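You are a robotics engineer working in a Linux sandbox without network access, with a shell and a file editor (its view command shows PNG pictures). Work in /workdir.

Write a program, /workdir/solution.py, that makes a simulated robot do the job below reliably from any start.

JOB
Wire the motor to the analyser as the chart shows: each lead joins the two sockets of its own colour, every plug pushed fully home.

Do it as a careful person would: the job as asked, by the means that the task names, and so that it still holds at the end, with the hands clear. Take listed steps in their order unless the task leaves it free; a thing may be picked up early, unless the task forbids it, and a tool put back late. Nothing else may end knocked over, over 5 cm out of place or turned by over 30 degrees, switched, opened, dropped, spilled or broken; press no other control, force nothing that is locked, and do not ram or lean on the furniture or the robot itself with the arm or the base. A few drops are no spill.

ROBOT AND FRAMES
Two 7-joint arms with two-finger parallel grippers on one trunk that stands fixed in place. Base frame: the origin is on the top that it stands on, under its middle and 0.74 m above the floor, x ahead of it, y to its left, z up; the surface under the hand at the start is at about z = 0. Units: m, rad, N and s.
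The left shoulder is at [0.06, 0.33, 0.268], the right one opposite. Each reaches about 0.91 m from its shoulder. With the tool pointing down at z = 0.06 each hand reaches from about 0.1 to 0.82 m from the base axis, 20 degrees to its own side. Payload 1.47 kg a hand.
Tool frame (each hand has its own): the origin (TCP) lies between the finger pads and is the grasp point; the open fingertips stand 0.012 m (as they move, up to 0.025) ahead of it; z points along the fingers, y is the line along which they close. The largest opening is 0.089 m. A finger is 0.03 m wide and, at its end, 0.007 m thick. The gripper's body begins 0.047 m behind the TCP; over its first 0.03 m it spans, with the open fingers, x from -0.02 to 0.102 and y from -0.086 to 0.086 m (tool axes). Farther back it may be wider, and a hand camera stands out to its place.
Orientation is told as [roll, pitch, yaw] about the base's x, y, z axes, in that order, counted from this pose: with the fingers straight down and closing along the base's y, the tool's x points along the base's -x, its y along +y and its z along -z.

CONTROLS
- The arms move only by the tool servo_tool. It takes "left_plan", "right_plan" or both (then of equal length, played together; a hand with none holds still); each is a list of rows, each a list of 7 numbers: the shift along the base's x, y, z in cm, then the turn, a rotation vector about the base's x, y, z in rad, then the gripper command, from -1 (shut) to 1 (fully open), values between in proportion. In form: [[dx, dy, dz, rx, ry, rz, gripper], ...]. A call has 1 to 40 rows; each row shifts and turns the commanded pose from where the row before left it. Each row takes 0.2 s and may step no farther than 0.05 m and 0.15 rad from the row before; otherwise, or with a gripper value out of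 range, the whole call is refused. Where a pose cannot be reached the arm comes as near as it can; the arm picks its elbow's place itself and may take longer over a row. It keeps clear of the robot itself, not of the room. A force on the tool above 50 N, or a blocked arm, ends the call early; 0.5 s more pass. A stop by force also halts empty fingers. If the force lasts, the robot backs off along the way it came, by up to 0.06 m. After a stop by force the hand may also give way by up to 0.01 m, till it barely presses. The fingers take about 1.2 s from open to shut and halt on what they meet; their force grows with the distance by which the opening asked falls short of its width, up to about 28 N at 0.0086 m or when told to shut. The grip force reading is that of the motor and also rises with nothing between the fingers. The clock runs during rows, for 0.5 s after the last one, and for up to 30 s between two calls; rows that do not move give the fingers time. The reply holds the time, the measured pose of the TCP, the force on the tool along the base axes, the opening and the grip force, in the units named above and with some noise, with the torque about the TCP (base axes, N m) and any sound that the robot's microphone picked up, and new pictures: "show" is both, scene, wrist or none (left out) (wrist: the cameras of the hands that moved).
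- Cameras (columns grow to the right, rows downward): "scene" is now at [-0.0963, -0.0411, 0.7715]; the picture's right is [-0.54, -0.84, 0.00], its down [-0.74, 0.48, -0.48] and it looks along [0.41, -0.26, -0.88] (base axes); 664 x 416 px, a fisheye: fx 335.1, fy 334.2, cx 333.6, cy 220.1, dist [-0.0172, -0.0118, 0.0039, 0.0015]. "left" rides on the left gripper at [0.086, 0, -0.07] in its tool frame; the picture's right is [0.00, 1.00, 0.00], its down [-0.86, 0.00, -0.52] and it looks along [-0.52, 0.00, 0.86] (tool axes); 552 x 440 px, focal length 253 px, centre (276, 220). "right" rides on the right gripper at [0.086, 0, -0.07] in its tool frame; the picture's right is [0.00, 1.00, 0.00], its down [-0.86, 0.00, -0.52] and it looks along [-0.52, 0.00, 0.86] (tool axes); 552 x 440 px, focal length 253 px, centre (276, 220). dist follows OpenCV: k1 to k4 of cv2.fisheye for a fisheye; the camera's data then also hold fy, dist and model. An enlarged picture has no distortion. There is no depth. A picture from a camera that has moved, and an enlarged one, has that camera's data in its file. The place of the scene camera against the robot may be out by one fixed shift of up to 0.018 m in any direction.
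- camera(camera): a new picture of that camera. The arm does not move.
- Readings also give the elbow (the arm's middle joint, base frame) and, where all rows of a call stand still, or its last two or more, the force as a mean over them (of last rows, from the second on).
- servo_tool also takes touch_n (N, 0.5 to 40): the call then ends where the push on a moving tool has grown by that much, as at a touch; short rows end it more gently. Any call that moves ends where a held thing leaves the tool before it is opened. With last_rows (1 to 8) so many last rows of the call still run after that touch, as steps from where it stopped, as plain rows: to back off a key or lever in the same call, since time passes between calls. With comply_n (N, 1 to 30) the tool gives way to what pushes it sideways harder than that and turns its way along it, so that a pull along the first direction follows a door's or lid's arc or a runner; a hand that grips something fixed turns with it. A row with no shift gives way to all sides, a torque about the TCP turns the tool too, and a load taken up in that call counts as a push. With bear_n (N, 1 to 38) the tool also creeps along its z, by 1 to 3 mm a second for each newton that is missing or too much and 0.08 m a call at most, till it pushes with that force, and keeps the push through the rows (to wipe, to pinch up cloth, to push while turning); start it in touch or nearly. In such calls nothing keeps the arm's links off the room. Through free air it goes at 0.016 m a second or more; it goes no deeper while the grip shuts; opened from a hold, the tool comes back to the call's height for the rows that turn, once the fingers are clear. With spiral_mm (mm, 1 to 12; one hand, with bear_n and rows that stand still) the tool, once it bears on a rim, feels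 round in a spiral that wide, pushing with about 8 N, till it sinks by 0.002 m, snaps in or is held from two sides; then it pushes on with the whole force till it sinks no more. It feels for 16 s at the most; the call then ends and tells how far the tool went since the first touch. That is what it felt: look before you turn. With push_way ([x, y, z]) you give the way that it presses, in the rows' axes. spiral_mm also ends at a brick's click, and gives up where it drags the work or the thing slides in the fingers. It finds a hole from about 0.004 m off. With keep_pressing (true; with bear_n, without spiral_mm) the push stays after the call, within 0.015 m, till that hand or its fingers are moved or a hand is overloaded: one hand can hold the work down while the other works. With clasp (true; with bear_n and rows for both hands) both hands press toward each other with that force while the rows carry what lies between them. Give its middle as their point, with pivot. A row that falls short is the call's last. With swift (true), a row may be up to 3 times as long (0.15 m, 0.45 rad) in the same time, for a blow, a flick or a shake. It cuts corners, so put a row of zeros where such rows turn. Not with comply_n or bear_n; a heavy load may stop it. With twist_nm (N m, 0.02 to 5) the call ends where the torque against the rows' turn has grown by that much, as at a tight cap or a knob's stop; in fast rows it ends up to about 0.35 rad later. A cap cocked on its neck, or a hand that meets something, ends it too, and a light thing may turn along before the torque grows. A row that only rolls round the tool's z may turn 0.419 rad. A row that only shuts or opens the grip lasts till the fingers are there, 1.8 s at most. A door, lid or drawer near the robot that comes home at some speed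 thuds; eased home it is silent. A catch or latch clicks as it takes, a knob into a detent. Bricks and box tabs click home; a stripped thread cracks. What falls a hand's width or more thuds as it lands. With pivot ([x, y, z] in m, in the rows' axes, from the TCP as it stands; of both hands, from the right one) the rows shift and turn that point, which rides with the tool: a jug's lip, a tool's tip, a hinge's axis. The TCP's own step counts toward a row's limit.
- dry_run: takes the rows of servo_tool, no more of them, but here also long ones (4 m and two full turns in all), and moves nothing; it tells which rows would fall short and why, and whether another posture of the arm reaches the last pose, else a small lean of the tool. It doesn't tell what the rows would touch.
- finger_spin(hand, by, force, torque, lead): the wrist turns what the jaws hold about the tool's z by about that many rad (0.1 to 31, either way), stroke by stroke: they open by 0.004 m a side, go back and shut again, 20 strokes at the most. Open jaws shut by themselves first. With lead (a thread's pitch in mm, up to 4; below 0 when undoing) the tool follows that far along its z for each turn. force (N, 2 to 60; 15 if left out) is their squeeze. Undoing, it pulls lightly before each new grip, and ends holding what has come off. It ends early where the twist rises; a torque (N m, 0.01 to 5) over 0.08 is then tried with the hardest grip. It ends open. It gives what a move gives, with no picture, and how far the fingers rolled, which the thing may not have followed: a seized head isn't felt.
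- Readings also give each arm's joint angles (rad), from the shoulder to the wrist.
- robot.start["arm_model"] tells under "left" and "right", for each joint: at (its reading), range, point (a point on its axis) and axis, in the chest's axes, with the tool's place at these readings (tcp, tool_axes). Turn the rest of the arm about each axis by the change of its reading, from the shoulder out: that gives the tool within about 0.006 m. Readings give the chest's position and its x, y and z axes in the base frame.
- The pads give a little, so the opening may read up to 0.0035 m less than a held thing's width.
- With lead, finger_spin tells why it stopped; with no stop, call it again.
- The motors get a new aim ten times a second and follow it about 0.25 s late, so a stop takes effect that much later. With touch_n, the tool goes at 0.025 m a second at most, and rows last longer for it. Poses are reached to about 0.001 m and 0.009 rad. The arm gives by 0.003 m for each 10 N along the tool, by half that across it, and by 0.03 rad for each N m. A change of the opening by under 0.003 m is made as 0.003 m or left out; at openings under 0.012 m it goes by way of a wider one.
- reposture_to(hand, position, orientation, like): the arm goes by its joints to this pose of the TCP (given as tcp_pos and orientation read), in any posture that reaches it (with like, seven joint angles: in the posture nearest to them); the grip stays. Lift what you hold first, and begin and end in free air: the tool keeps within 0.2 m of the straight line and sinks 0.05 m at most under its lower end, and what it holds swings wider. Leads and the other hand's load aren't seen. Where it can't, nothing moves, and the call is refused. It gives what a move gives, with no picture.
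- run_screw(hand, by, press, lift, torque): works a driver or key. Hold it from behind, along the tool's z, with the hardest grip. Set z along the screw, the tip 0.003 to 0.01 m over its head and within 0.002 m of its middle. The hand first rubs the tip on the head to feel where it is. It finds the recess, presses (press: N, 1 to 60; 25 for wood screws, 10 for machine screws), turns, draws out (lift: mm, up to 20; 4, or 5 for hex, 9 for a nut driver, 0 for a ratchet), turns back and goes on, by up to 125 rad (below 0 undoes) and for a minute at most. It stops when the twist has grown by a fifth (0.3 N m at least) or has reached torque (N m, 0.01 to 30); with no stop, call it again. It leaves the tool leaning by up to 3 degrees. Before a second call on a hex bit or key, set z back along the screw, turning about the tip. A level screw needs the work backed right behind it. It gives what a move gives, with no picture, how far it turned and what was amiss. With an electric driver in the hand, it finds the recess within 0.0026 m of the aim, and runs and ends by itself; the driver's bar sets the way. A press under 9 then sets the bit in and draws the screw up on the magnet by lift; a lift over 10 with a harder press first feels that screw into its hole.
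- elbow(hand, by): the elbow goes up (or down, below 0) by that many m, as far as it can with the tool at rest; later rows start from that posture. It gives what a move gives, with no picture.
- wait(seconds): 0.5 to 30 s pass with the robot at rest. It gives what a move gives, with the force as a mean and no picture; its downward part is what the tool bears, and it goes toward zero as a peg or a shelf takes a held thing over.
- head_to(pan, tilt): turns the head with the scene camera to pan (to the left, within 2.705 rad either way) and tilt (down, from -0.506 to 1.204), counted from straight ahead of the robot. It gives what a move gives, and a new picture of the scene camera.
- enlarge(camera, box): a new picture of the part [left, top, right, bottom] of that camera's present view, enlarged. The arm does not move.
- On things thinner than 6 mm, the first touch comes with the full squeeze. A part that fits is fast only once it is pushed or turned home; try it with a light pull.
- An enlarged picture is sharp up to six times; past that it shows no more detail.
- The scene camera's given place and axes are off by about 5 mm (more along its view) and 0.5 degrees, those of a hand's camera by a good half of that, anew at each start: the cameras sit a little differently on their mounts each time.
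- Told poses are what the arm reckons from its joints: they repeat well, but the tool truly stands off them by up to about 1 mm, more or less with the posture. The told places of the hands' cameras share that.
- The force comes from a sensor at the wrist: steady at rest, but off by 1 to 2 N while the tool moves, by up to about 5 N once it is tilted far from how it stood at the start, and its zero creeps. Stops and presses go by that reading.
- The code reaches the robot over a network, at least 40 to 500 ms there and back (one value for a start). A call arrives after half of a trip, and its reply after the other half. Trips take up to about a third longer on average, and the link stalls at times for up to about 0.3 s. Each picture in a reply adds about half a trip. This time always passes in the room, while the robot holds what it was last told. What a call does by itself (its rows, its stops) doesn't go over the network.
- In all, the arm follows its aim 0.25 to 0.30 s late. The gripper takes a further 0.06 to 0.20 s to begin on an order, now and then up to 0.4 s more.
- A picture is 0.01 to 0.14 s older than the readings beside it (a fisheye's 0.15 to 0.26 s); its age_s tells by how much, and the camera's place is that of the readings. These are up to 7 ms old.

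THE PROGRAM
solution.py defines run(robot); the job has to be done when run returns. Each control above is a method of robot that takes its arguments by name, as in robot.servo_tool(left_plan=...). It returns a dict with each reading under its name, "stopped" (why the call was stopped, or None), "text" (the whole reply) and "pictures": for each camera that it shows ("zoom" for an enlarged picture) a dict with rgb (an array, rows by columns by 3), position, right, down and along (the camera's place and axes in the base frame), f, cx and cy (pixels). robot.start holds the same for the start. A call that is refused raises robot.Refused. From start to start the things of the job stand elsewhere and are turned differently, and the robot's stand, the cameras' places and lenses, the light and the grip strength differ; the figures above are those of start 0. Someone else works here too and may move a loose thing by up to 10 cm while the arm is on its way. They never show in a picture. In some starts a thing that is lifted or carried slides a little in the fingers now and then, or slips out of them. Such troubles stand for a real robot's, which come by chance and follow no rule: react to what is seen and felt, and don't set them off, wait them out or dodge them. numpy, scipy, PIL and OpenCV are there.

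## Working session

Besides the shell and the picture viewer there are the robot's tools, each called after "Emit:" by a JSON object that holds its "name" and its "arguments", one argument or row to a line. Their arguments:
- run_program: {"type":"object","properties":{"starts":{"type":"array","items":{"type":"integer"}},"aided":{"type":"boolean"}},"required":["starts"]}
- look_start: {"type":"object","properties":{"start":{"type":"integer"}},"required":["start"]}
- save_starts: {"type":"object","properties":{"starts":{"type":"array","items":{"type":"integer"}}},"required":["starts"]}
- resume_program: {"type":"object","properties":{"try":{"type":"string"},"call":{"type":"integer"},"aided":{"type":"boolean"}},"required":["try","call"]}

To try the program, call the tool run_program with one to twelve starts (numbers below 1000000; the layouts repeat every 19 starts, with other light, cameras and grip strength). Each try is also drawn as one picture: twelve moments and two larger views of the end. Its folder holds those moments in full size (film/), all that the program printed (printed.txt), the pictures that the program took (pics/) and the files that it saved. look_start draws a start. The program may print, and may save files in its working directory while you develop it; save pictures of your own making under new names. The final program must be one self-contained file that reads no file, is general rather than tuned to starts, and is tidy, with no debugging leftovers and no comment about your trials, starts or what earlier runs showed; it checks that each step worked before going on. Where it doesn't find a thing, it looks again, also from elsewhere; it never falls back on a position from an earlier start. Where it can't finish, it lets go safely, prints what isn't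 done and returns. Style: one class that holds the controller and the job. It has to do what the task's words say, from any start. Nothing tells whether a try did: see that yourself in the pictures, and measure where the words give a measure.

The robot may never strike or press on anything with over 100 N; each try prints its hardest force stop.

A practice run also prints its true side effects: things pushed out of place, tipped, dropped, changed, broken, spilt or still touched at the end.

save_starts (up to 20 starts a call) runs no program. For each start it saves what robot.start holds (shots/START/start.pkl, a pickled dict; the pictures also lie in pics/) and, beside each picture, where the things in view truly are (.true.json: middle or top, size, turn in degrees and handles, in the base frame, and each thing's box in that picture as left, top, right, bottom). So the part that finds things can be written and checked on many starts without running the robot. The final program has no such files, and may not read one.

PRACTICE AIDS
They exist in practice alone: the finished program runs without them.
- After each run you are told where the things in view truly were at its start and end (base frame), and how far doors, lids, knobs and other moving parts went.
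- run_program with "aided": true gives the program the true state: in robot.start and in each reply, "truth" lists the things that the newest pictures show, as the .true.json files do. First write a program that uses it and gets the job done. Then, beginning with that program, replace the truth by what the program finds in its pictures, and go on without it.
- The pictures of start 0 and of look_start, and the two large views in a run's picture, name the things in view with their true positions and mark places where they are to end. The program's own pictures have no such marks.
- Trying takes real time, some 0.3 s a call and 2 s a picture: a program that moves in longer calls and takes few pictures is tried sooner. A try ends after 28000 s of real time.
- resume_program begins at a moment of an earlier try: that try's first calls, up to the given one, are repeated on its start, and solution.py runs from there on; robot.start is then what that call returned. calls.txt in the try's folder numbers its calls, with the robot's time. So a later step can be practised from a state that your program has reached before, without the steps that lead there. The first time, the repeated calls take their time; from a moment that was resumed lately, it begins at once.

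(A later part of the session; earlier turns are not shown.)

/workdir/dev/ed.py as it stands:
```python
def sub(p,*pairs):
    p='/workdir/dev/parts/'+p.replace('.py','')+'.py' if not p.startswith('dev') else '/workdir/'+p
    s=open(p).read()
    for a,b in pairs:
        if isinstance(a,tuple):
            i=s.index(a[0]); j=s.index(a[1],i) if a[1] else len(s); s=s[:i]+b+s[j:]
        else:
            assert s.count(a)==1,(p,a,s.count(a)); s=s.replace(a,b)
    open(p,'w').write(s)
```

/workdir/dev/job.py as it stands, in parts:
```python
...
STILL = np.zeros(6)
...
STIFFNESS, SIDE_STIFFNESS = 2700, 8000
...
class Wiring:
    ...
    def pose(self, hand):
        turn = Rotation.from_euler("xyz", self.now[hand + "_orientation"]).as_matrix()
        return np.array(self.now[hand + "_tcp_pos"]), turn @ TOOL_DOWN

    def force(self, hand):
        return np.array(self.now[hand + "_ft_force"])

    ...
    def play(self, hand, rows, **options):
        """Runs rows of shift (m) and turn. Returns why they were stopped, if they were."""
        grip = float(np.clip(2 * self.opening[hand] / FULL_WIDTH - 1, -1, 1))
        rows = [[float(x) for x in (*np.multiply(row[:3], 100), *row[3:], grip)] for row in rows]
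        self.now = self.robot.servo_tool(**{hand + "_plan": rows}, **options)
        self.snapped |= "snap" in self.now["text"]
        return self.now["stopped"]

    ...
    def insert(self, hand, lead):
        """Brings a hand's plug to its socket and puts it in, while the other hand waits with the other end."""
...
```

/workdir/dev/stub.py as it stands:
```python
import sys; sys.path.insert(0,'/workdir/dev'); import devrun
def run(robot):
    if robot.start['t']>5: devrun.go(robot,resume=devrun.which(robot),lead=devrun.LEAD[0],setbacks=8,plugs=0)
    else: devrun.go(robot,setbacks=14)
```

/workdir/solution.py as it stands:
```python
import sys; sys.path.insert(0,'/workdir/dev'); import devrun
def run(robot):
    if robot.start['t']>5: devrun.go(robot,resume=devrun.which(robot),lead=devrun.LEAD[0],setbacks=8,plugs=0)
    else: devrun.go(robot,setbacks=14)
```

```bash
cd /workdir; sed -n 105,136p runs/058_start80/log.txt | cut -c1-220; sed -n 18,40p runs/064*144*/log.txt | cut -c1-200; cp dev/stub.py solution.py
```

```text
#614 t1299 look [-12.4 -0.3 28.9] b40.6  err [ 1.2  0.5 -0.1] true yaw-17 tilt85 z-0.1 way [ 8.  -0.2] blind [5.5 0.6] [0.27 0.5  0.78 0.9  0.26]
#622 t1313 peck [-0.5  0.  -4.4]
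#630 t1325   press 13 False z0 82.4 0.0:-1,0,4 0.0:-1,1,7 -0.2:-2,-1,9 -2.2:-2,1,7 -2.6:-1,0,12 -2.7:-2,2,13 -3.0:-2,0,16 -2.9:1,-3,0
#638 t1336   press 18 False z0 79.5 0.0:1,-0,3 0.0:0,1,7 -0.1:-0,1,10 -0.1:-1,2,13 -0.1:-2,0,16 -0.2:-2,1,22 0.0:2,-3,0
   #650 ['heard: snap']
#651 t1357   press 30 True z0 85.0 0.0:-1,0,4 -0.2:-1,1,7 -0.8:-0,1,9 -1.3:-1,-0,11 -1.5:-1,0,15 -2.0:-2,0,18 -2.7:-3,1,21 -3.0:-2,1,21 -7.3:-0,-0,11 -7.3:2,-3,0
#652 t1357 IN ('blue', 'motor') | err [-0.5  0.7  0. ] true yaw-25 tilt89
#658 t1374 == blue
#668 t1404 look [-11.8 -0.2 31.0] b38.2  err [-0.3 -0.4 -0.2] true yaw197 tilt86 z15.9 way [25.5 -0.1] blind [-1.9  0.6] [0.29 0.63 0.73 0.92 0.28]
#678 t1421 peck [-0.1  0.1 -2.8]
#679 t1421 look [-12.1 0.1 30.4] b39.4  err [-0.   0.1  0.2] true yaw197 tilt90 z0.2 way [ 8.8 -0. ] blind [9.1 0.2] [0.19 0.46 0.62 0.72 0.25]
#692 t1443 peck [ 0.2 -0.  -7.9]
#699 t1453   press 13 False z0 80.7 0.0:1,-0,3 -0.2:-1,0,8 -0.9:-1,-1,10 -1.1:-2,-0,11 -1.4:-0,-0,12 -1.9:-1,-1,14 -1.8:2,1,2
#709 t1467   press 18 False z0 78.9 0.0:2,1,2 -0.1:-1,-1,9 -0.2:-2,-2,12 -0.2:-1,-0,13 -1.1:-0,0,13 -1.5:-1,-0,15 -2.1:-2,-0,18 -2.4:-3,-1,22 -1.7:2,2,1
   #722 ['heard: snap']
#723 t1488   press 30 True z0 83.1 0.0:-1,-0,3 0.1:-0,-1,5 0.0:-1,-1,7 0.0:-1,-2,10 -0.1:-2,-0,12 -0.2:-2,-1,15 -1.1:-2,-1,18 -1.4:-2,-2,20 -2.2:-3,-1,21 -3.7:-0,0,19 -2.0:3,2,4
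   #724 ['heard: pop']
#724 t1492 FAIL Run the blue plug springs back from its socket ['advance:1803', 'insert:1705', 'push_home:1676']
#729 t1506 == blue
#738 t1534 look [-11.0 0.3 33.6] b34.8  err [ 0.2 -0.2 -0.2] true yaw197 tilt89 z13.8 way [24.5  0.3] blind [1.2 1. ] [0.28 0.56 0.71 0.99 0.29]
#747 t1549 peck [ 0.  -0.2 -2.7]
#749 t1557 RAKED
#759 t1574 peck [-0.3  0.5 -2.4]
#760 t1574 look [-11.0 0.0 33.8] b34.6  err [ 0.5 -0.2  0.1] true yaw197 tilt89 z0.1 way [ 9.4 -0.7] blind [ 9.8 -0.5] [0.19 0.45 0.6  0.9  0.25]
#770 t1591 peck [ 0.2  0.2 -4.2]
#779 t1605   press 13 False z0 87.4 0.0:0,-1,6 -2.4:1,-1,3 -3.1:1,-1,4 -3.4:0,-1,6 -3.9:-0,-1,8 -4.4:-1,-0,10 -4.6:-1,-0,11 -5.1:-2,-1,13 -5.0:0,3,0
   #788 ['heard: snap']
#789 t1619   press 18 True z0 82.4 0.0:0,1,4 0.0:-1,0,6 -0.1:-2,-1,12 -0.3:-1,-1,14 -1.5:-1,-1,14 -2.1:-2,0,15 -2.7:-2,-1,15 -2.7:-1,0,18 -1.1:2,2,3
   #790 ['heard: pop']
#790 t1623 FAIL Run the blue plug springs back from its socket ['advance:1803', 'insert:1705', 'push_home:1676']
#795 t1636 == blue
#804 t1665 look [-10.9 0.1 33.4] b33.9  err [-0.5  0.3  0.1] true yaw197 tilt88 z19.1 way [33.7 -0.1] blind [1.7 0.6] [0.26 0.58 0.7  0.99 0.29]
#96 t180 == blue
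#113 t221 look [-11.3 1.5 31.0] b35.9  err [ 0.  -2.1  0.7] true yaw79 tilt89 z15.7 way [26.4  1. ] blind [-1.1  1.3] [0.05 0.04 0.74 0.94 0.25]
#123 t236 peck [ 0.4 -0.9 -1.1]
#124 t236 look [-11.7 1.8 30.4] b37.7  err [ 0.2 -2.7  1.2] true yaw79 tilt89 z1.2 way [10.2  0.7] blind [10.7  1. ] [0.24 0.49 0.84 0.93 0.24]
#138 t254 peck [ 1.5 -0.2 -7.5]
#145 t263   press 13 False z0 82.2 0.0:0,0,0 -0.3:-0,-1,6 -0.4:-1,-2,8 -0.5:-1,-2,10 -0.9:-1,-3,12 -1.7:-1,-1,14 -1.5:1,2,0
#154 t274   press 18 False z0 80.7 0.0:-0,0,4 -0.1:-0,-1,7 -0.1:-1,1,10 -0.2:-1,-2,14 -0.5:-1,-1,15 -0.7:-1,-1,18 -1.5:-1,-2,22 -0.5:1,3,0
   #163 ['heard: snap']
#164 t286   press 30 True z0 84.3 0.0:-0,-1,4 0.0:-1,-1,7 -0.5:-2,-2,12 -0.7:-1,-1,12 -3.7:-1,1,8 -5.1:-0,1,8 -5.1:1,3,0
#165 t286 IN ('blue', 'analyser') | err [ 0.6 -1.8 -0. ] true yaw77 tilt89
#171 t302 == blue
#181 t329 look [-10.8 -0.5 30.3] b34.5  err [1.3 0.3 1.4] true yaw259 tilt89 z17.4 way [30.7  1.7] blind [0.7 0.7] [0.05 0.13 0.87 0.96 0.22]
#191 t344 peck [-0.2  0.3 -1.1]
#192 t344 look [-11.1 -0.5 29.7] b35.6  err [1.4 0.5 1.5] true yaw259 tilt89 z1.5 way [11.8 -0.3] blind [ 9.7 -1.7] [0.17 0.34 0.85 0.93 0.25]
#201 t357 peck [ 0.1  0.1 -1. ]
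#212 t373 peck [ 1.   0.1 -8. ]
   #218 ['heard: snap']
#219 t382   press 13 True z0 81.2 0.0:-0,1,3 -0.1:-1,-0,6 -0.7:-1,2,9 -1.2:-1,1,12 -1.6:-1,1,13 -4.3:-0,0,8 -4.2:2,-2,-0
#221 t382 IN ('blue', 'motor') | err [-1.1 -0.3 -2. ] true yaw259 tilt89
#230 t404 GAPS left blu 0.0(0.07)
#234 t410 GAPS right blu 0.0(0.31)
#235 t411 == 
#237 t411 stock bla2 yel2 blu0 ora2 0.8s
```

Emit:
{"name": "resume_program", "arguments": {
  "try": "064_start144",
  "call": 96,
  "aided": true
}}

```text
start 144: the program ran to its end; ended at 417 s after 150 calls; force stops 0; side effects: none; picture: runs/065_start144/film.png
truly, at the start (base frame, m): blue phase lead middle [0.378, -0.234, 0.042]; blue phase plug middle [0.302, -0.218, 0.006], turned 86.0 degrees; blue phase plug middle [0.3, -0.26, 0.006], turned 86.0 degrees; yellow phase lead middle [0.331, 0.351, 0.003]; yellow phase plug middle [0.23, 0.311, 0.006], turned 122.0 degrees; orange phase lead middle [0.237, 0.238, 0.003]; orange phase plug middle [0.129, 0.23, 0.006], turned 105.0 degrees; orange phase plug middle [0.14, 0.189, 0.006], turned 105.0 degrees; sensor lead middle [0.296, -0.317, 0.003]; sensor plug middle [0.2, -0.361, 0.006], turned 125.0 degrees; sensor plug middle [0.224, -0.395, 0.006], turned 125.0 degrees; wiring chart middle [0.497, -0.076, 0.133], turned -98.0 degrees; motor test rig middle [0.208, -0.027, 0.027], turned -102.0 degrees
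truly, at the end (base frame, m): blue phase lead middle [0.134, 0.01, 0.086]; blue phase plug middle [0.16, -0.083, 0.054], turned -14.0 degrees; blue phase plug middle [0.198, 0.101, 0.054], turned 169.0 degrees; yellow phase lead middle [0.331, 0.351, 0.003]; yellow phase plug middle [0.23, 0.311, 0.006], turned 122.0 degrees; yellow phase plug middle [0.252, 0.276, 0.006], turned 122.0 degrees; orange phase lead middle [0.237, 0.238, 0.003]; orange phase plug middle [0.129, 0.23, 0.006], turned 105.0 degrees; orange phase plug middle [0.14, 0.189, 0.006], turned 105.0 degrees; sensor lead middle [0.296, -0.317, 0.003]; sensor plug middle [0.2, -0.361, 0.006], turned 125.0 degrees; sensor plug middle [0.224, -0.395, 0.006], turned 125.0 degrees; wiring chart middle [0.497, -0.076, 0.133], turned -98.0 degrees
```

```bash
cd /workdir; cut -c1-260 runs/065*/log.txt
```

```text
resuming 064_start144 96
#97 t181 == blue
#114 t223 look [-11.3 1.7 31.2] b35.7  err [ 0.4 -2.2  0.5] true yaw79 tilt90 z15.5 way [26.9  0.9] blind [-0.4  1.4] [0.07 0.04 0.72 0.95 0.24]
#124 t238 peck [ 0.4  0.5 -1.1]
#125 t238 look [-11.9 1.7 30.7] b38.3  err [ 0.4 -2.1  0.9] true yaw79 tilt89 z0.9 way [ 9.9 -0.7] blind [10.4 -0.5] [0.25 0.44 0.81 0.93 0.23]
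#134 t249 peck [ 0.2  0.7 -1. ]
#145 t263   press 13 False z0 88.6 0.0:1,-0,3 -0.3:1,-1,6 -2.4:3,-2,5 -3.3:2,-2,4 -3.8:2,-2,6 -6.0:0,2,2 -6.3:0,-0,7 -6.5:0,-1,10 -7.0:-0,-2,13 -7.5:-1,-2,16 -6.5:1,1,0
#154 t274   press 18 False z0 82.1 0.0:0,0,0 -0.1:-1,-1,7 -0.3:-1,-2,10 -0.6:-2,0,13 -1.1:-1,-0,15 -1.1:-1,-1,16 -1.7:-1,-1,19 -1.2:1,3,0
   #163 ['heard: snap']
#168 t291   press 30 True z0 84.3 0.0:-1,-1,4 -0.4:-1,-2,9 -0.7:0,-2,9 -1.4:-1,-0,11 -1.9:-1,-1,14 -5.2:-0,1,8 -5.7:-0,1,8 -5.8:-1,0,12 -5.8:-1,-1,16 -5.9:-2,-1,19 -5.8:1,4,-0
#169 t291 IN ('blue', 'analyser') | err [ 0.6 -1.8 -0. ] true yaw78 tilt89
#175 t307 == blue
#185 t334 look [-10.8 -0.6 30.1] b34.1  err [1.7 0.6 1.1] true yaw259 tilt89 z17.1 way [29.9  1.1] blind [0.6 0.1] [0.04 0.16 0.87 0.96 0.22]
#195 t349 peck [-0.3  0.2 -0.8]
#196 t349 look [-11.0 -0.4 30.1] b35.2  err [1.5 0.4 1.4] true yaw259 tilt90 z1.4 way [11.6 -0.3] blind [ 9.5 -1.8] [0.17 0.33 0.85 0.94 0.24]
#205 t362 peck [-0.3  0.4 -1.5]
#216 t378 peck [ 1.1 -0.7 -7.4]
#223 t386   press 13 False z0 81.7 0.0:-0,1,4 -0.4:-1,1,7 -1.0:0,-0,8 -1.5:-0,0,11 -1.8:-1,0,12 -2.4:-1,0,15 -1.3:1,-2,0
   #230 ['heard: snap']
#234 t399   press 18 True z0 80.3 0.0:0,-0,4 0.0:-0,0,8 -0.2:-1,1,11 -0.7:-0,-0,14 -3.6:1,1,8 -5.0:-1,-2,9 -5.0:0,1,10 -5.0:-1,2,18 -5.1:-2,0,21 -4.8:3,-4,-7
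#235 t399 IN ('blue', 'motor') | err [-1.1 -0.3 -0. ] true yaw259 tilt90
#241 t416 == 
#243 t416 stock bla2 yel2 blu0 ora2 0.9s
#245 t416 end 2 {'black': 0, 'yellow': 0, 'blue': 0, 'orange': 0}
```

```bash
cd /workdir; python3 - <<'E'
import sys; sys.path.insert(0,'dev')
from ed import sub
sub('60_handle',('''        lowest = self.pose(hand)[0][2]
        self.play(hand, [np.r_[0, 0, max(self.force(hand)[2] - idle[2], 0) / STIFFNESS, 0, 0, 0], STILL, STILL])
''','''        lowest, excess = self.pose(hand)[0][2], self.force(hand)[2] - idle[2] - (5 if self.snapped else 0)
        self.play(hand, [np.r_[0, 0, max(excess, 0) / STIFFNESS, 0, 0, 0], STILL, STILL])
'''))
E
./build.sh; cat dev/parts/10_geometry.py dev/parts/12_views.py dev/parts/14_vision.py
```

```text
def unit(v):
    v = np.asarray(v, float)
    return v / np.maximum(np.linalg.norm(v, axis=-1, keepdims=True), 1e-12)


def about(axis, angle):
    """Rotation matrices about the x, y or z axis (0, 1, 2), for any array of angles."""
    angle = np.asarray(angle, float)
    out = np.zeros(angle.shape + (3, 3))
    i, j = (axis + 1) % 3, (axis + 2) % 3
    out[..., axis, axis] = 1
    out[..., i, i] = out[..., j, j] = np.cos(angle)
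    out[..., j, i] = np.sin(angle)
    out[..., i, j] = -out[..., j, i]
    return out


def apply(R, v):
    return (R @ np.asarray(v, float)[..., None])[..., 0]


def turned(vector):
    return Rotation.from_rotvec(vector).as_matrix()


def turn_between(a, b):
    return Rotation.from_matrix(b @ a.T).as_rotvec()


def joined(outer, inner):
    """The pose `inner`, given in the axes of the pose `outer`, in those that `outer` is given in."""
    return outer[0] + outer[1] @ inner[0], outer[1] @ inner[1]


def inverse(pose):
    return -pose[1].T @ pose[0], pose[1].T


def raised(pose, height):
    return pose[0] + height * UP, pose[1]


def above(pose, height):
    return np.r_[pose[0][:2], height], pose[1]


def swivelled(pose, turn, pivot):
    return pivot + turned(turn) @ (pose[0] - pivot), turned(turn) @ pose[1]


def pitched(pose, angle, pivot):
    """A pose turned about the line through a pivot that runs along its own y."""
    return swivelled(pose, angle * pose[1][:, 1], pivot)


def between(start, end, part):
    return start[0] + part * (end[0] - start[0]), turned(part * turn_between(start[1], end[1])) @ start[1]


def wrapped(angle):
    return (angle + np.pi) % (2 * np.pi) - np.pi


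def beyond(values, limits):
    return values - np.clip(values, *limits)


def heading(v):
    return np.arctan2(v[1], v[0])


def tool_axes(yaw, lean):
    """Fingers leaning toward the camera's side, which faces the robot at yaw 0."""
    return about(2, yaw) @ about(1, lean) @ TOOL_DOWN


def nearest_hands(point):
    return HANDS if point[1] > 0 else HANDS[::-1]


def best_of(plans):
    """The first plan with ample room, else the roomiest one that has any."""
    best = None
    for plan in plans:
        if plan.room > (best.room + 0.002 if best else 0):
            best = plan
            if best.room > AMPLE:
                break
    return best


def box(low, high, origin=(0, 0, 0), axes=np.eye(3)):
    low, high = np.array(low, float), np.array(high, float)
    return origin + axes @ (low + high) / 2, axes, (high - low) / 2


def box_gap(points, boxes):
    """Signed distance from each point to the nearest box."""
    gap = np.full(points.shape[:-1], np.inf)
    for centre, axes, half in boxes:
        out = np.abs((points - centre) @ axes) - half
        gap = np.minimum(gap, np.sqrt((np.maximum(out, 0) ** 2).sum(-1)) + np.minimum(out.max(-1), 0))
    return gap


def steps(poses, shift, turn):
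    """The straight way through the poses in short steps, without the first pose."""
    out = []
    for start, end in zip(poses, poses[1:]):
        length = max(np.linalg.norm(end[0] - start[0]) / shift, np.linalg.norm(turn_between(start[1], end[1])) / turn)
        n = int(np.ceil(max(length, 1e-6)))
        out += [between(start, end, part) for part in np.arange(1, n + 1) / n]
    return out

def project(view, points):
    x, y, z = np.moveaxis((points - view["position"]) @ view["axes"], -1, 0)
    if view.get("model") == "fisheye":
        r = np.maximum(np.hypot(x, y), 1e-9)
        angle = np.arctan2(r, z)
        scale = angle * np.polyval(np.r_[view["dist"][::-1], 1], angle ** 2) / r
    else:
        scale = 1 / np.maximum(z, 1e-6)
    return np.stack([view["f"] * x * scale + view["cx"], view.get("fy", view["f"]) * y * scale + view["cy"]], -1)


def corrected(view, error):
    """The view with its camera shifted and turned on its mount."""
    mount = view["mount"]
    return dict(view, position=view["position"] + mount @ error[:3], axes=turned(mount @ error[3:]) @ view["axes"])


def sample(view, points, image=None):
    """What the picture shows at points of the room; NaN outside the picture."""
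    uv = (project(view, points) - 0.5).astype(np.float32).reshape(-1, points.shape[-2], 2)
    image = view["image"] if image is None else image
    out = cv2.remap(image, np.clip(uv, -9, 9999), None, cv2.INTER_LINEAR, borderValue=(np.nan,) * 3)
    return out.reshape(points.shape[:-1] + image.shape[2:])


def ramp(value, start, end):
    return np.clip((value - start) / (end - start), 0, 1)


def paint(colours, name):
    """How surely colours (red, green, blue from 0 to 1) are of a paint; 0 where nothing is seen."""
    flat = np.nan_to_num(colours, nan=1.0).astype(np.float32).reshape(-1, 1, 3)
    hue, saturation, value = cv2.cvtColor(flat, cv2.COLOR_RGB2HSV).reshape(-1, 3).T.reshape((3,) + colours.shape[:-1])

    def hued(name):
        a, b, c, d = HUES[name]
        return ramp((hue - a) % 360, 0, b - a) * ramp((hue - a) % 360, d - a, c - a)

    green = hued("green") * ramp(saturation, 0.08, 0.2) * ramp(saturation * value, 0.02, 0.05)
    vivid = ramp(saturation, 0.3, 0.5) * ramp(saturation * value, 0.1, 0.2)
    if name == "green":
        return green
    if name == "black":
        return ramp(value, 0.5, 0.33) * (1 - green) * (1 - vivid)
    if name == "silver":
        return ramp(value, 0.08, 0.2) * (1 - green) * (1 - vivid)
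    if name == "white":
        return ramp(value, 0.4, 0.6) * ramp(saturation, 0.3, 0.18)
    if name == "vivid":
        return vivid * (1 - green)
    if name == "gold":
        return hued(name) * ramp(saturation, 0.1, 0.3)
    return hued(name) * vivid


def levelled(rgb):
    """A picture's colours as if it were exposed for the green table."""
    image = np.float32(rgb) / 255
    coarse = image[::6, ::6]
    table = coarse[paint(coarse, "green") > 0.8][:, 1]
    return image * float(np.clip(0.45 / np.median(table), 0.5, 1.6)) if len(table) > 100 else image


def circle(corners):
    angles = (np.arange(corners) + 0.5) * 2 * np.pi / corners
    return np.column_stack([np.cos(angles), np.sin(angles)])


def oblong(half_x, half_y, rounding):
    return np.sign(circle(12)) * (half_x - rounding, half_y - rounding) + rounding * circle(12)


def solid(*sections):
    """The corners of a convex part from its cross-sections, each a z and an outline."""
    return np.array([(x, y, z) for z, outline in sections for x, y in outline])


def plug_parts(lead):
    """A plug's body, boot and pin from the middle of its shoulder, z along the pin and y across its wider side."""
    boot = solid((-0.0342, 0.00285 * circle(12)), (-0.024, 0.0043 * circle(12))), lead
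    if lead == "black":
        body, end, tongue = oblong(0.006, 0.0085, 0.0012), oblong(0.0051, 0.0076, 0.0006), oblong(0.00225, 0.006, 0.0003)
        return [(solid((-0.024, end), (-0.023, body), (-0.001, body), (0, end)), lead), boot,
                (solid((0, tongue), (0.0075, tongue), (0.009, tongue * (0.6, 0.9))), "silver")]
    body, pin = 0.00704 * circle(8), 0.0018 * circle(12)
    return [(solid((-0.0242, 0.74 * body), (-0.022, body), (-0.0012, body), (0, 0.9 * body)), lead), boot,
            (solid((0, pin), (0.0118, pin), (0.0137, 0.68 * pin)), "gold")]


def telling_parts(lead):
    """Two sets of parts that show where a held plug is. A black plug's rear face gleams and is left out."""
    (body, _), (boot, _), pin = plug_parts(lead)
    if lead != "black":
        return [(body, SHADED[lead]), (boot, SHADED[lead]), pin], [pin]
    front = np.maximum(body, (-1, -1, -0.014)), lead
    return [front, pin], [front]


def socket_marks(y, flat):
    """The rim and the hole of the socket at a place along the row."""
    rim = oblong(0.008, 0.0118, 0.002) if flat else 0.0098 * circle(24)
    hole = oblong(0.0026, 0.0066, 0.0002) if flat else 0.0023 * circle(12)
    return (solid((FACE, rim + (ROW, y))), "black" if flat else "ring"), (solid((FACE, hole + (ROW, y))), "hole")


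def rig_parts():
    """The marks on the rig's white faces: sockets, keys and display."""
    sockets = [socket_marks(y, False)[0] for places in ROUND_SOCKETS.values() for y in places]
    sockets += [socket_marks(y, True)[0] for y in FLAT_SOCKETS.values()]
    marks = [0.005 * circle(16) + (x, -0.128) for x in (0.0195, 0.0415)] + [oblong(0.0205, 0.046, 0.0001) + (0.031, -0.066)]
    return sockets + [(solid((FACE, mark)), "black") for mark in marks]


def outline(view, parts, pose):
    """Points on a thing's outline in a view: their places on the thing, outward normals and parts' numbers."""
    p, R = pose
    pixel = np.linalg.norm(p - view["position"]) / view["f"]
    hulls = []
    for corners, _ in parts:
        uv = project(view, corners @ R.T + p).clip(-1e4, 1e4).astype(np.float32)
        order = cv2.convexHull(uv, returnPoints=False)[:, 0]
        way = np.roll(uv[order], -1, 0) - uv[order]
        hulls.append((corners[order], uv[order], np.linalg.norm(way, axis=1), unit(way)[:, ::-1] * (1, -1)))
    found = []
    for k, (corners, uv, length, normal) in enumerate(hulls):
        ends = np.cumsum(length)
        at = np.arange(0.5, ends[-1], max(0.001 / pixel, 1.5))
        side = np.searchsorted(ends, at)
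        back = ((ends[side] - at) / np.maximum(length[side], 1e-9))[:, None]
        after = (side + 1) % len(uv)
        spots = uv[after] + back * (uv[side] - uv[after])
        clear = np.ones(len(at), bool)
        for _, other, _, outward in hulls[:k] + hulls[k + 1:]:
            clear &= (spots @ outward.T - (other * outward).sum(1)).max(1) > 0.0004 / pixel
        points = corners[after] + back * (corners[side] - corners[after])
        found.append((points[clear], normal[side][clear], np.full(clear.sum(), k)))
    return [np.concatenate(column) for column in zip(*found)]


def is_edge(inner, outer, name):
    """How well the colours on both sides fit the edge of a paint. A socket's ring may be pale with glare."""
    if name == "ring":
        tint = np.linalg.norm(unit(inner + 0.05) - unit(outer + 0.05), axis=-1)
        return ramp(tint, 0.03, 0.09) * (1 - paint(outer, "vivid"))
    darker = ramp(outer.sum(-1) / (inner.sum(-1) + 0.03), 1.2, 1.8)
    if name == "hole":
        return darker
    differs = 1 - (0.6 if name in ("gold", "silver") else 0.95) * paint(outer, name)
    return paint(inner, name) * np.maximum(differs, darker * (name == "black"))


def edges(view, parts, pose, reach):
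    """Looks across a thing's outline for its true edge. Gives points, normals, the edge's pixels and its strength."""
    points, normals, part = outline(view, parts, pose)
    placed = points @ pose[1].T + pose[0]
    uv = project(view, placed)
    seen = ((uv > 3) & (uv < np.array(view["image"].shape[1::-1]) - 3)).all(1)
    points, normals, part, uv = points[seen], normals[seen], part[seen], uv[seen]
    if not seen.any():
        return points, normals, uv, np.zeros(0), 1.0
    pixel = np.linalg.norm(placed[seen] - view["position"], axis=1).mean() / view["f"]
    step = max(reach / pixel / 10, 0.5)
    span, half = max(int(reach / pixel / step), 3), int(np.clip(np.ceil(1.5 / step), 2, 3))
    across = np.arange(-span - half, span + half + 1) * step
    grid = (uv[:, None, None] - 0.5 + across[:, None, None] * normals[:, None, None]
            + max(step, 0.7) * np.array([[-1], [0], [1]]) * (normals[:, ::-1] * (1, -1))[:, None, None])
    profile = cv2.remap(view["image"], grid.astype(np.float32).reshape(len(uv), -1, 2), None, cv2.INTER_LINEAR,
                        borderMode=cv2.BORDER_REPLICATE).reshape(len(uv), -1, 3, 3).mean(2)
    window = np.lib.stride_tricks.sliding_window_view(profile, half, axis=1).mean(-1)
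    inner, outer = window[:, :-half - 1], window[:, half + 1:]
    change = np.linalg.norm(inner - outer, axis=-1) / np.clip((inner + outer).mean(-1) + 0.2, 0, 1)
    gate = np.zeros_like(change)
    for name in {name for _, name in parts}:
        mine = np.isin(part, [k for k, (_, other) in enumerate(parts) if other == name])
        if mine.any():
            gate[mine] = is_edge(inner[mine], outer[mine], name)
    near = cv2.dilate(gate, np.ones((1, 3)))
    peak = change >= cv2.dilate(change, np.ones((1, 3)))
    strength = near * peak * ramp(change, 0.02, 0.2)
    rows = np.arange(len(uv))
    best = (strength * np.exp(-0.5 * np.linspace(-1, 1, 2 * span + 1) ** 2))[:, 1:-1].argmax(1) + 1
    before, top, after = (change[rows, best + k] for k in (-1, 0, 1))
    offset = best - span + np.clip(0.5 * (before - after) / np.minimum(before - 2 * top + after, -1e-6), -0.5, 0.5)
    return points, normals, uv + step * offset[:, None] * normals, strength[rows, best], pixel


def fit(arrange, spread, reaches=NEAR):
    """Moves models onto the edges in pictures.

    arrange(x) lists (view, parts, pose) for the parameters x, which are near zero within `spread`.
    Gives x and, for each entry of the list, the share of its outline that was found in place.
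    """
    spread = np.asarray(spread, float)
    x = np.zeros(len(spread))
    for reach in reaches:
        matches = [edges(*entry, reach) for entry in arrange(x)]

        def misses(x):
            return np.concatenate([
                ((project(view, points @ R.T + p) - found) * normals).sum(1) * pixel
                for (view, _, (p, R)), (points, normals, found, _, pixel) in zip(arrange(x), matches)])

        miss = misses(x)
        slope = np.column_stack([(misses(x + 1e-3 * nudge) - miss) / 1e-3 for nudge in np.diag(spread)])
        strength = np.concatenate([m[3] for m in matches])
        noise = np.concatenate([np.full(len(m[3]), 0.00015 + 0.3 * m[4]) for m in matches])
        change = np.zeros(len(x))
        scale = np.maximum(0.25 * reach, noise)
        for _ in range(8):
            weight = 0.15 * strength / (scale * noise) / (1 + ((miss + slope @ change) / scale) ** 2)
            change = -np.linalg.solve(slope.T * weight @ slope + np.eye(len(x)), slope.T @ (weight * miss) + x / spread)
        x = x + change * spread
    good = strength * np.exp(-0.5 * ((miss + slope @ change) / (1.3 * noise)) ** 2)
    shares = np.split(good, np.cumsum([len(m[3]) for m in matches])[:-1])
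    return x, [share.sum() / max(len(share), 40) for share in shares]


def nudged(pose, x):
    """A pose shifted by x[:3] and turned by x[3:6], both along its own axes."""
    return pose[0] + pose[1] @ x[:3], pose[1] @ turned(x[3:6])


def stencil(res, *patches):
    """A pattern from patches (x from, x to, y from, y to, value); later ones cover earlier ones."""
    reach = np.abs(np.array(patches)[:, :4]).reshape(-1, 2, 2).max((0, 2))
    x, y = np.meshgrid(*(np.arange(-n, n + 1) * res for n in np.ceil(reach / res)), indexing="ij")
    pattern = np.zeros(x.shape, np.float32)
    for x0, x1, y0, y1, value in patches:
        pattern[(x >= x0) & (x <= x1) & (y >= y0) & (y <= y1)] = value
    return np.where(pattern > 0, pattern / pattern[pattern > 0].sum(), pattern / -pattern[pattern < 0].sum())


def level_grid(middle, half, res):
    x, y = np.meshgrid(*(np.arange(-h, h, res) for h in half), indexing="ij")
    return np.stack([x, y, 0 * x], -1) + middle


def search(plan, pattern, yaws):
    """For each cell of a plan, the best score of a pattern turned about its middle, and the yaw of that."""
    size = int(np.hypot(*pattern.shape)) // 2 * 2 + 1
    scores = []
    for yaw in yaws:
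        warp = cv2.getRotationMatrix2D((np.array(pattern.shape[::-1]) - 1) / 2, np.degrees(yaw), 1)
        warp[:, 2] += (size - np.array(pattern.shape[::-1])) / 2
        kernel = cv2.warpAffine(pattern, warp, (size, size))
        scores.append(cv2.filter2D(plan.astype(np.float32), -1, kernel, borderType=cv2.BORDER_CONSTANT))
    return np.max(scores, 0), np.asarray(yaws)[np.argmax(scores, 0)]
```

```bash
cd /workdir; cat dev/parts/16_plugs.py dev/parts/40_look.py dev/parts/45_survey.py
```

```text
def plug_axes(direction, roll=0.0):
    """Axes of a plug whose pin points that way: x upward, y level but for the roll."""
    across = unit(np.cross(direction, UP + 1e-6))
    return np.column_stack([np.cross(across, direction), across, direction]) @ about(2, roll)


def pin_down(swing):
    """Axes of an upright plug whose x, the side of the hand that holds it, is swung from straight ahead."""
    return about(2, swing) @ np.diag([1, -1, -1])


def good_hold():
    """A plug's pose in the tool's axes, in the grip for putting it in."""
    return inverse((GRIP_PLACE, about(1, -SLANT)))


def free_end(tool, held):
    """About where the free plug of a lead hangs: the cord leaves the held one backward and arches down."""
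    p, R = joined(tool, held)
    outward = unit(-R[:, 2] * (1, 1, 0))
    return p + 0.06 * outward - (0.335 + 0.06 * R[2, 2]) * UP


def faced(plug, swing):
    """An upright plug turned about its pin till its x is swung so far from straight ahead."""
    p, R = plug
    across = unit(np.cross(R[:, 2], pin_down(swing)[:, 0]))
    return p, np.column_stack([np.cross(across, R[:, 2]), across, R[:, 2]])


def catching_way(plug, most=0.5):
    """The tool's poses before and at a hanging plug. The hand follows the plug's lean only so far."""
    p, R = plug
    lean, roll = np.arcsin(R[2, :2])
    axes = R @ about(1, -beyond(lean, (-most, 0.1))) @ about(0, beyond(roll, (-most - 0.25, most + 0.25)))
    place, tool = joined((p + 0.016 * (axes - R)[:, 2], axes), inverse(good_hold()))
    return [(place + 0.1 * axes[:, 0], tool), (place, tool)]


def facings(hand, lead, plug):
    """The swings from which a hanging plug can be gripped, and what its lean counts against each.

    A pin that leans toward the hand counts most, because its cord then bends into the hand's way.
    """
    swings = np.arange(-0.5, 3.5, 0.15)
    if lead == "black":
        swings = SIDE[hand] * heading(plug[1][:, 1]) % np.pi + np.pi * np.arange(-2.5, 1)
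    leans = np.array([faced(plug, SIDE[hand] * swing)[1][2, 0] for swing in swings])
    return swings, 7 * np.maximum(leans - 0.07, 0) + 3 * np.maximum(-0.38 - leans, 0)


def awkwardness(swings):
    """What counts against catching with these swings."""
    outside = np.abs(beyond(swings, CATCH_SWINGS))
    return outside + 10 * np.maximum(outside - 0.25, 0)


def twist_between(tool, plug):
    """The turn about a flat plug's pin that brings a tool's pads square to its narrow sides."""
    x, y, _ = tool[1][:, 1] @ plug[1]
    return np.arctan(x / y) * plug[1][:, 2]


def pitch_of(axes):
    """The angle between the fingers and the pin of a plug whose axes are given in the tool's."""
    return np.arctan2(axes[0, 2], axes[2, 2])


def seen_slide(view, lead, plug):
    """How far ahead of a pose's shoulder a plug's body is seen to end, and how clearly."""
    along = np.arange(-0.018, 0.0191, 0.0005)
    spots = np.array([[(0.0055, y, z) for z in along] for y in np.linspace(-0.005, 0.005, 11)])
    colours = np.nan_to_num(sample(view, plug[0] + spots @ plug[1].T), nan=1.0)
    bright = colours.max(-1) + 0.02
    if lead == "black":
        body = (paint(colours, lead) * ramp(bright / np.median(bright[:, :20]), 2.6, 1.6)).mean(0)
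    else:
        body = paint(colours / (bright + 0.05)[..., None], SHADED[lead]).mean(0)
    end = 5 + np.cumsum(body - 0.58)[4:-8].argmax()
    return along[end] - 0.00025, body[:end][-16:].mean() - body[end:end + 8].mean()


def is_shown(view, lead, plug):
    """Whether a view has a lead's paint where the body of a plug would be."""
    spots = np.array([(0, y, -z) for y in np.linspace(-0.004, 0.004, 5) for z in np.linspace(0.012, 0.024, 7)])
    colours = sample(view, plug[0] + spots @ plug[1].T)
    if lead != "black":
        colours = colours / (colours.max(-1, keepdims=True) + 0.07)
    return paint(colours, SHADED[lead]).mean() > 0.3


def is_handy(hand, plug, others):
    """Whether a lying lead bends from a plug to the side from which a hand brings it to the rig without a twist."""
    return all(np.cross(plug[1][:, 2], p - plug[0])[2] * SIDE[hand] < 0 for p, _ in others)


def rest_height(parts, axes):
    return -min((corners @ axes[2]).min() for corners, _ in parts)


def is_lying(lead, plug):
    return plug[0][2] - rest_height(plug_parts(lead), plug[1]) < 0.007


def distinct(finds, pose_of=lambda find: find):
    """The finds without those that repeat the plug of an earlier one."""
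    bodies = [p - 0.012 * R[:, 2] for p, R in map(pose_of, finds)]
    return [find for k, find in enumerate(finds) if all(np.linalg.norm(bodies[k] - b) > 0.011 for b in bodies[:k])]


def finger_hulls(width):
    """Convex parts of the gripper that its own camera sees, in tool axes."""
    hulls = [[(x, y, z) for x in (-0.04, 0.036) for y in (-0.06, 0.06) for z in (-0.06, -0.04)]]
    for side in (-1, 1):
        inner = width / 2 - 0.001
        finger = [(inner, -0.02), (inner, 0.026), (inner + 0.01, 0.026), (inner + 0.017, 0.02), (inner + 0.02, -0.03)]
        links = [(inner, -0.012), (inner + 0.02, -0.012), (0.088, -0.05), (0.01, -0.05)]
        hulls += [[(x, side * y, z) for x in (-0.017, 0.017) for y, z in part] for part in (finger, links)]
    return [np.array(hull) for hull in hulls]


def box_corners(centre, axes, half):
    return centre + np.array([(x, y, z) for x in (-1, 1) for y in (-1, 1) for z in (-1, 1)]) * half @ axes.T


def likeness(maps, lead, middles, directions):
    """How well plugs with these body middles and pin directions agree with the paint maps of views."""
    half = 0.0085 if lead == "black" else 0.0065
    pin = 0.004 if lead == "black" else 0.0
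    inside = [(s, t * half) for s in (-0.009, -0.003, 0.003, 0.009) for t in (-0.65, 0, 0.65)]
    inside += [(-0.015, -0.002), (-0.015, 0.002), (-0.019, 0), (-0.023, 0), (-0.028, 0)]
    outside = [(s, t * (half + 0.003)) for s in (-0.009, 0, 0.009) for t in (-1, 1)]
    outside += [(s, t) for s in (-0.019, 0.017, 0.021) for t in (-0.006, 0.006)] + [(0.031, 0), (0.035, 0)]
    metal = [(s, t * pin) for s in (0.016, 0.019) for t in (-1, 1)]
    s, t = np.array(inside + outside + metal).T
    a, b = len(inside), len(inside) + len(outside)
    score = 0
    for view, colours in maps:
        side = unit(np.cross(directions, middles - view["position"]))
        points = middles[:, None] + s[:, None] * directions[:, None] + t[:, None] * side[:, None]
        seen = np.nan_to_num(sample(view, points, colours))
        score = score + seen[:, :a, 0].mean(1) - seen[:, a:b, 0].mean(1) + 0.25 * seen[:, b:, 1].mean(1)
    return score / len(maps)


    # ------------------------------------------------------------------ pictures

    def as_view(self, camera, picture):
        view = dict(picture, camera=camera, position=np.array(picture["position"]),
                    axes=np.column_stack([picture["right"], picture["down"], picture["along"]]),
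                    image=levelled(picture["rgb"]), mount=np.eye(3))
        if camera in HANDS:
            view["tcp"], view["mount"] = self.pose(camera)
            view["width"] = self.width(camera)
        return corrected(view, self.mount_error[camera])

    def see(self, camera):
        self.last_view[camera] = self.as_view(camera, self.robot.camera(camera=camera)["pictures"][camera])
        return self.last_view[camera]

    def zoom(self, camera, target, size):
        """An enlarged view that spans `size` metres round a point."""
        whole = self.last_view[camera]
        if camera in HANDS:
            p, R = self.pose(camera)
            target = whole["tcp"] + whole["mount"] @ R.T @ (target - p)
        limit = np.array(whole["image"].shape[1::-1])
        side = np.clip(size * whole["f"] / np.linalg.norm(target - whole["position"]), limit[0] / 6, limit[1])
        span = np.array([side, side * limit[1] / limit[0] if camera in HANDS else side])
        corner = np.clip(project(whole, target) - span / 2, 0, limit - span)
        reply = self.robot.enlarge(camera=camera, box=[int(x) for x in (*corner, *(corner + span))])
        return self.as_view(camera, reply["pictures"]["zoom"])

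    def look_from(self, hand, target, yaw, distance=0.3):
        """Brings the hand's camera over a point, with the fingers down and out of its sight."""
        R = tool_axes(yaw, 0)
        return self.go_to(hand, target - R @ (CAMERA_PLACE + distance * unit((-0.42, 0, 1))), R)

    # ------------------------------------------------------------------ the bench

    def find_room(self, view):
        """Takes the table's left and far edges for walls, and finds the chart's foot."""
        grid = level_grid((0.4, 0.05, 0), (0.6, 0.75), 0.004)
        green = paint(sample(view, grid), "green")
        top = cv2.morphologyEx(np.uint8(green > 0.5), cv2.MORPH_OPEN, np.ones((5, 5)))
        _, labels, stats, _ = cv2.connectedComponentsWithStats(top)
        points = grid[(labels > 0) & (stats[labels, cv2.CC_STAT_AREA] > 0.1 * top.sum())][:, :2]
        yaw = np.radians((cv2.minAreaRect(points.astype(np.float32))[2] + 45) % 90 - 45)
        axes = about(2, yaw)
        high = np.percentile(points @ axes[:2, :2], 99.7, axis=0)
        self.room = [box(*corners) for corners in POST_BOXES]
        self.room += [box((high[0], -2, -1), (3, 2, 2), axes=axes), box((-2, high[1], -1), (2, 3, 2), axes=axes)]
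        w = CHART_HALF
        foot = stencil(0.004, (-0.02, 0.016, -w - 0.025, w + 0.025, -1), (0, 0.016, -w, w, 1))
        score, yaws = search(paint(sample(view, grid), "white") - green, foot, np.radians(np.arange(-40, 41, 2)))
        cell = np.unravel_index(score.argmax(), score.shape)
        if score[cell] < 0.9:
            raise RuntimeError("the chart is not seen")
        board = about(2, yaws[cell]) @ about(1, CHART_LEAN)
        self.room.append(box((0, -w, 0), (0.1, w, CHART_LENGTH), grid[cell], board))

    def find_rig(self, view):
        """Finds the rig anew by its white blocks and coloured rings."""
        grid = level_grid((0.32, 0, FACE), (0.3, 0.42), 0.003)
        colours = sample(view, grid)
        blocks = stencil(0.003, (-0.07, 0.07, -0.155, 0.155, -1),
                         (-0.06, -0.02, 0.014, 0.142, 1), (-0.06, 0.058, -0.142, -0.012, 1))
        rings = stencil(0.003, (ROW - 0.016, ROW + 0.016, -0.14, 0.14, -1),
                        *((ROW - 0.007, ROW + 0.007, y - 0.007, y + 0.007, 1) for y in sum(ROUND_SOCKETS.values(), ())))
        best = -np.inf
        for yaw in np.radians(np.arange(-45, 46, 2.5)):
            score = search(paint(colours, "white"), blocks, [yaw])[0] + search(paint(colours, "vivid"), rings, [yaw])[0]
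            if score.max() > best:
                best, pose = score.max(), (grid[np.unravel_index(score.argmax(), score.shape)] - FACE * UP, about(2, yaw))
        if best < 0.6:
            raise RuntimeError("the rig is not seen")
        return pose

    def fit_rig(self, views, rig, reaches=NEAR):
        """The rig's pose fitted to views, and the best share of its marks that a view shows in place."""
        parts = rig_parts()
        x, shares = fit(lambda x: [(view, parts, nudged(rig, x)) for view in views],
                        [0.005, 0.005, 0.001, 0.002, 0.002, 0.02], reaches)
        return nudged(rig, x), max(shares)

    def calibrate(self, hand):
        """Finds how a hand's camera sits on its mount, from two views of the rig that are free of glare."""
        origin, axes = self.rig
        found = []
        for turn in np.pi * np.array([0, 1, 0.5, -0.5, 0.75, -0.75]):
            row, yaw = origin + axes @ (ROW, 0, FACE), heading(axes[:, 0]) + turn
            if sum(share > 0.4 for _, _, share in found) < 2 and any(self.look_from(hand, row, yaw, far) for far in (0.27, 0.33)):
                view = self.zoom(hand, origin + FACE * UP, 0.45)
                found.append((view, *self.fit_rig([view], self.find_rig(view), ROUGH)))
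        self.park(hand)
        found = [find for find in found if find[2] > 0.15]
        if not found:
            raise RuntimeError("the %s hand gets no view of the rig" % hand)
        views, poses, _ = zip(*found)
        rig, parts = (np.mean([p for p, _ in poses], 0) * (1, 1, 0), about(2, heading(poses[0][1][:, 0]))), rig_parts()

        def arrange(x):
            p, R = nudged(rig, np.r_[x[:2], 0, 0, 0, x[2]])
            return [(corrected(view, x[3:9]), parts, (p + slack, R)) for view, slack in zip(views, x[9:].reshape(-1, 3))]

        x, shares = fit(arrange, [0.01, 0.01, 0.05] + [0.003] * 3 + [0.005] * 3 + [0.0005] * 3 * len(views), ROUGH)
        if sum(shares) < 0.6 * sum(share for _, _, share in found):
            raise RuntimeError("the %s hand's views of the rig disagree" % hand)
        self.mount_error[hand] += x[3:9]
        self.rig = nudged(rig, np.r_[x[:2], 0, 0, 0, x[2]])
        return [corrected(view, x[3:9]) for view in views]

    def overview(self, x=0.24):
        """Enlarged views of the left and the right half of the bench."""
        for hand in HANDS:
            self.park(hand)
        return [self.zoom("scene", np.array([x, y, 0]), 0.5) for y in (0.21, -0.21)]

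    def survey(self):
        """Clears the view, finds the bench, sets the cameras right and reads the sockets' colours."""
        side = max((self.balls("left", self.joints("left"))[:, 1] + BALL_RADIUS).max(), 0.47) + 0.025
        self.room = self.room[:len(POST_BOXES)] + [box((-2, side, -1), (2, 3, 2))]
        for hand in HANDS:
            self.park(hand)
        self.now = self.robot.head_to(pan=0, tilt=1.15)
        whole = self.see("scene")
        self.find_room(whole)
        self.rig = self.find_rig(whole)
        close = [view for hand in HANDS for view in self.calibrate(hand)]
        whole, halves, parts = self.see("scene"), self.overview(), rig_parts()
        offset = np.r_[self.rig[0] - self.find_rig(whole)[0], 0, 0, 0]
        x, shares = fit(lambda x: [(corrected(view, offset + x), parts, self.rig) for view in halves],
                        [0.01] * 3 + [0.009] * 3, ROUGH)
        if np.linalg.norm(offset) > 0.04 or max(shares) < 0.2:
            raise RuntimeError("the rig has moved")
        self.mount_error["scene"] += offset + x
        self.find_room(corrected(whole, offset + x))
        self.read_sockets(close + [corrected(view, offset + x) for view in halves])

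    def read_sockets(self, views):
        origin, axes = self.rig
        for block, places in ROUND_SOCKETS.items():
            rings = np.array([solid((FACE, (ROW, y) + 0.0065 * circle(16))) for y in places]) @ axes.T + origin
            seen = {lead: sum(paint(sample(view, rings), lead).mean(1) for view in views) for lead in PHASES}
            order = max(permutations(PHASES), key=lambda order: sum(seen[lead][k] for k, lead in enumerate(order)))
            if sum(seen[lead][k] > 0.2 for k, lead in enumerate(order)) < 2:
                raise RuntimeError("the sockets' colours are not seen")
            self.sockets.update({(lead, block): y for lead, y in zip(order, places)})
            self.sockets["black", block] = FLAT_SOCKETS[block]
```

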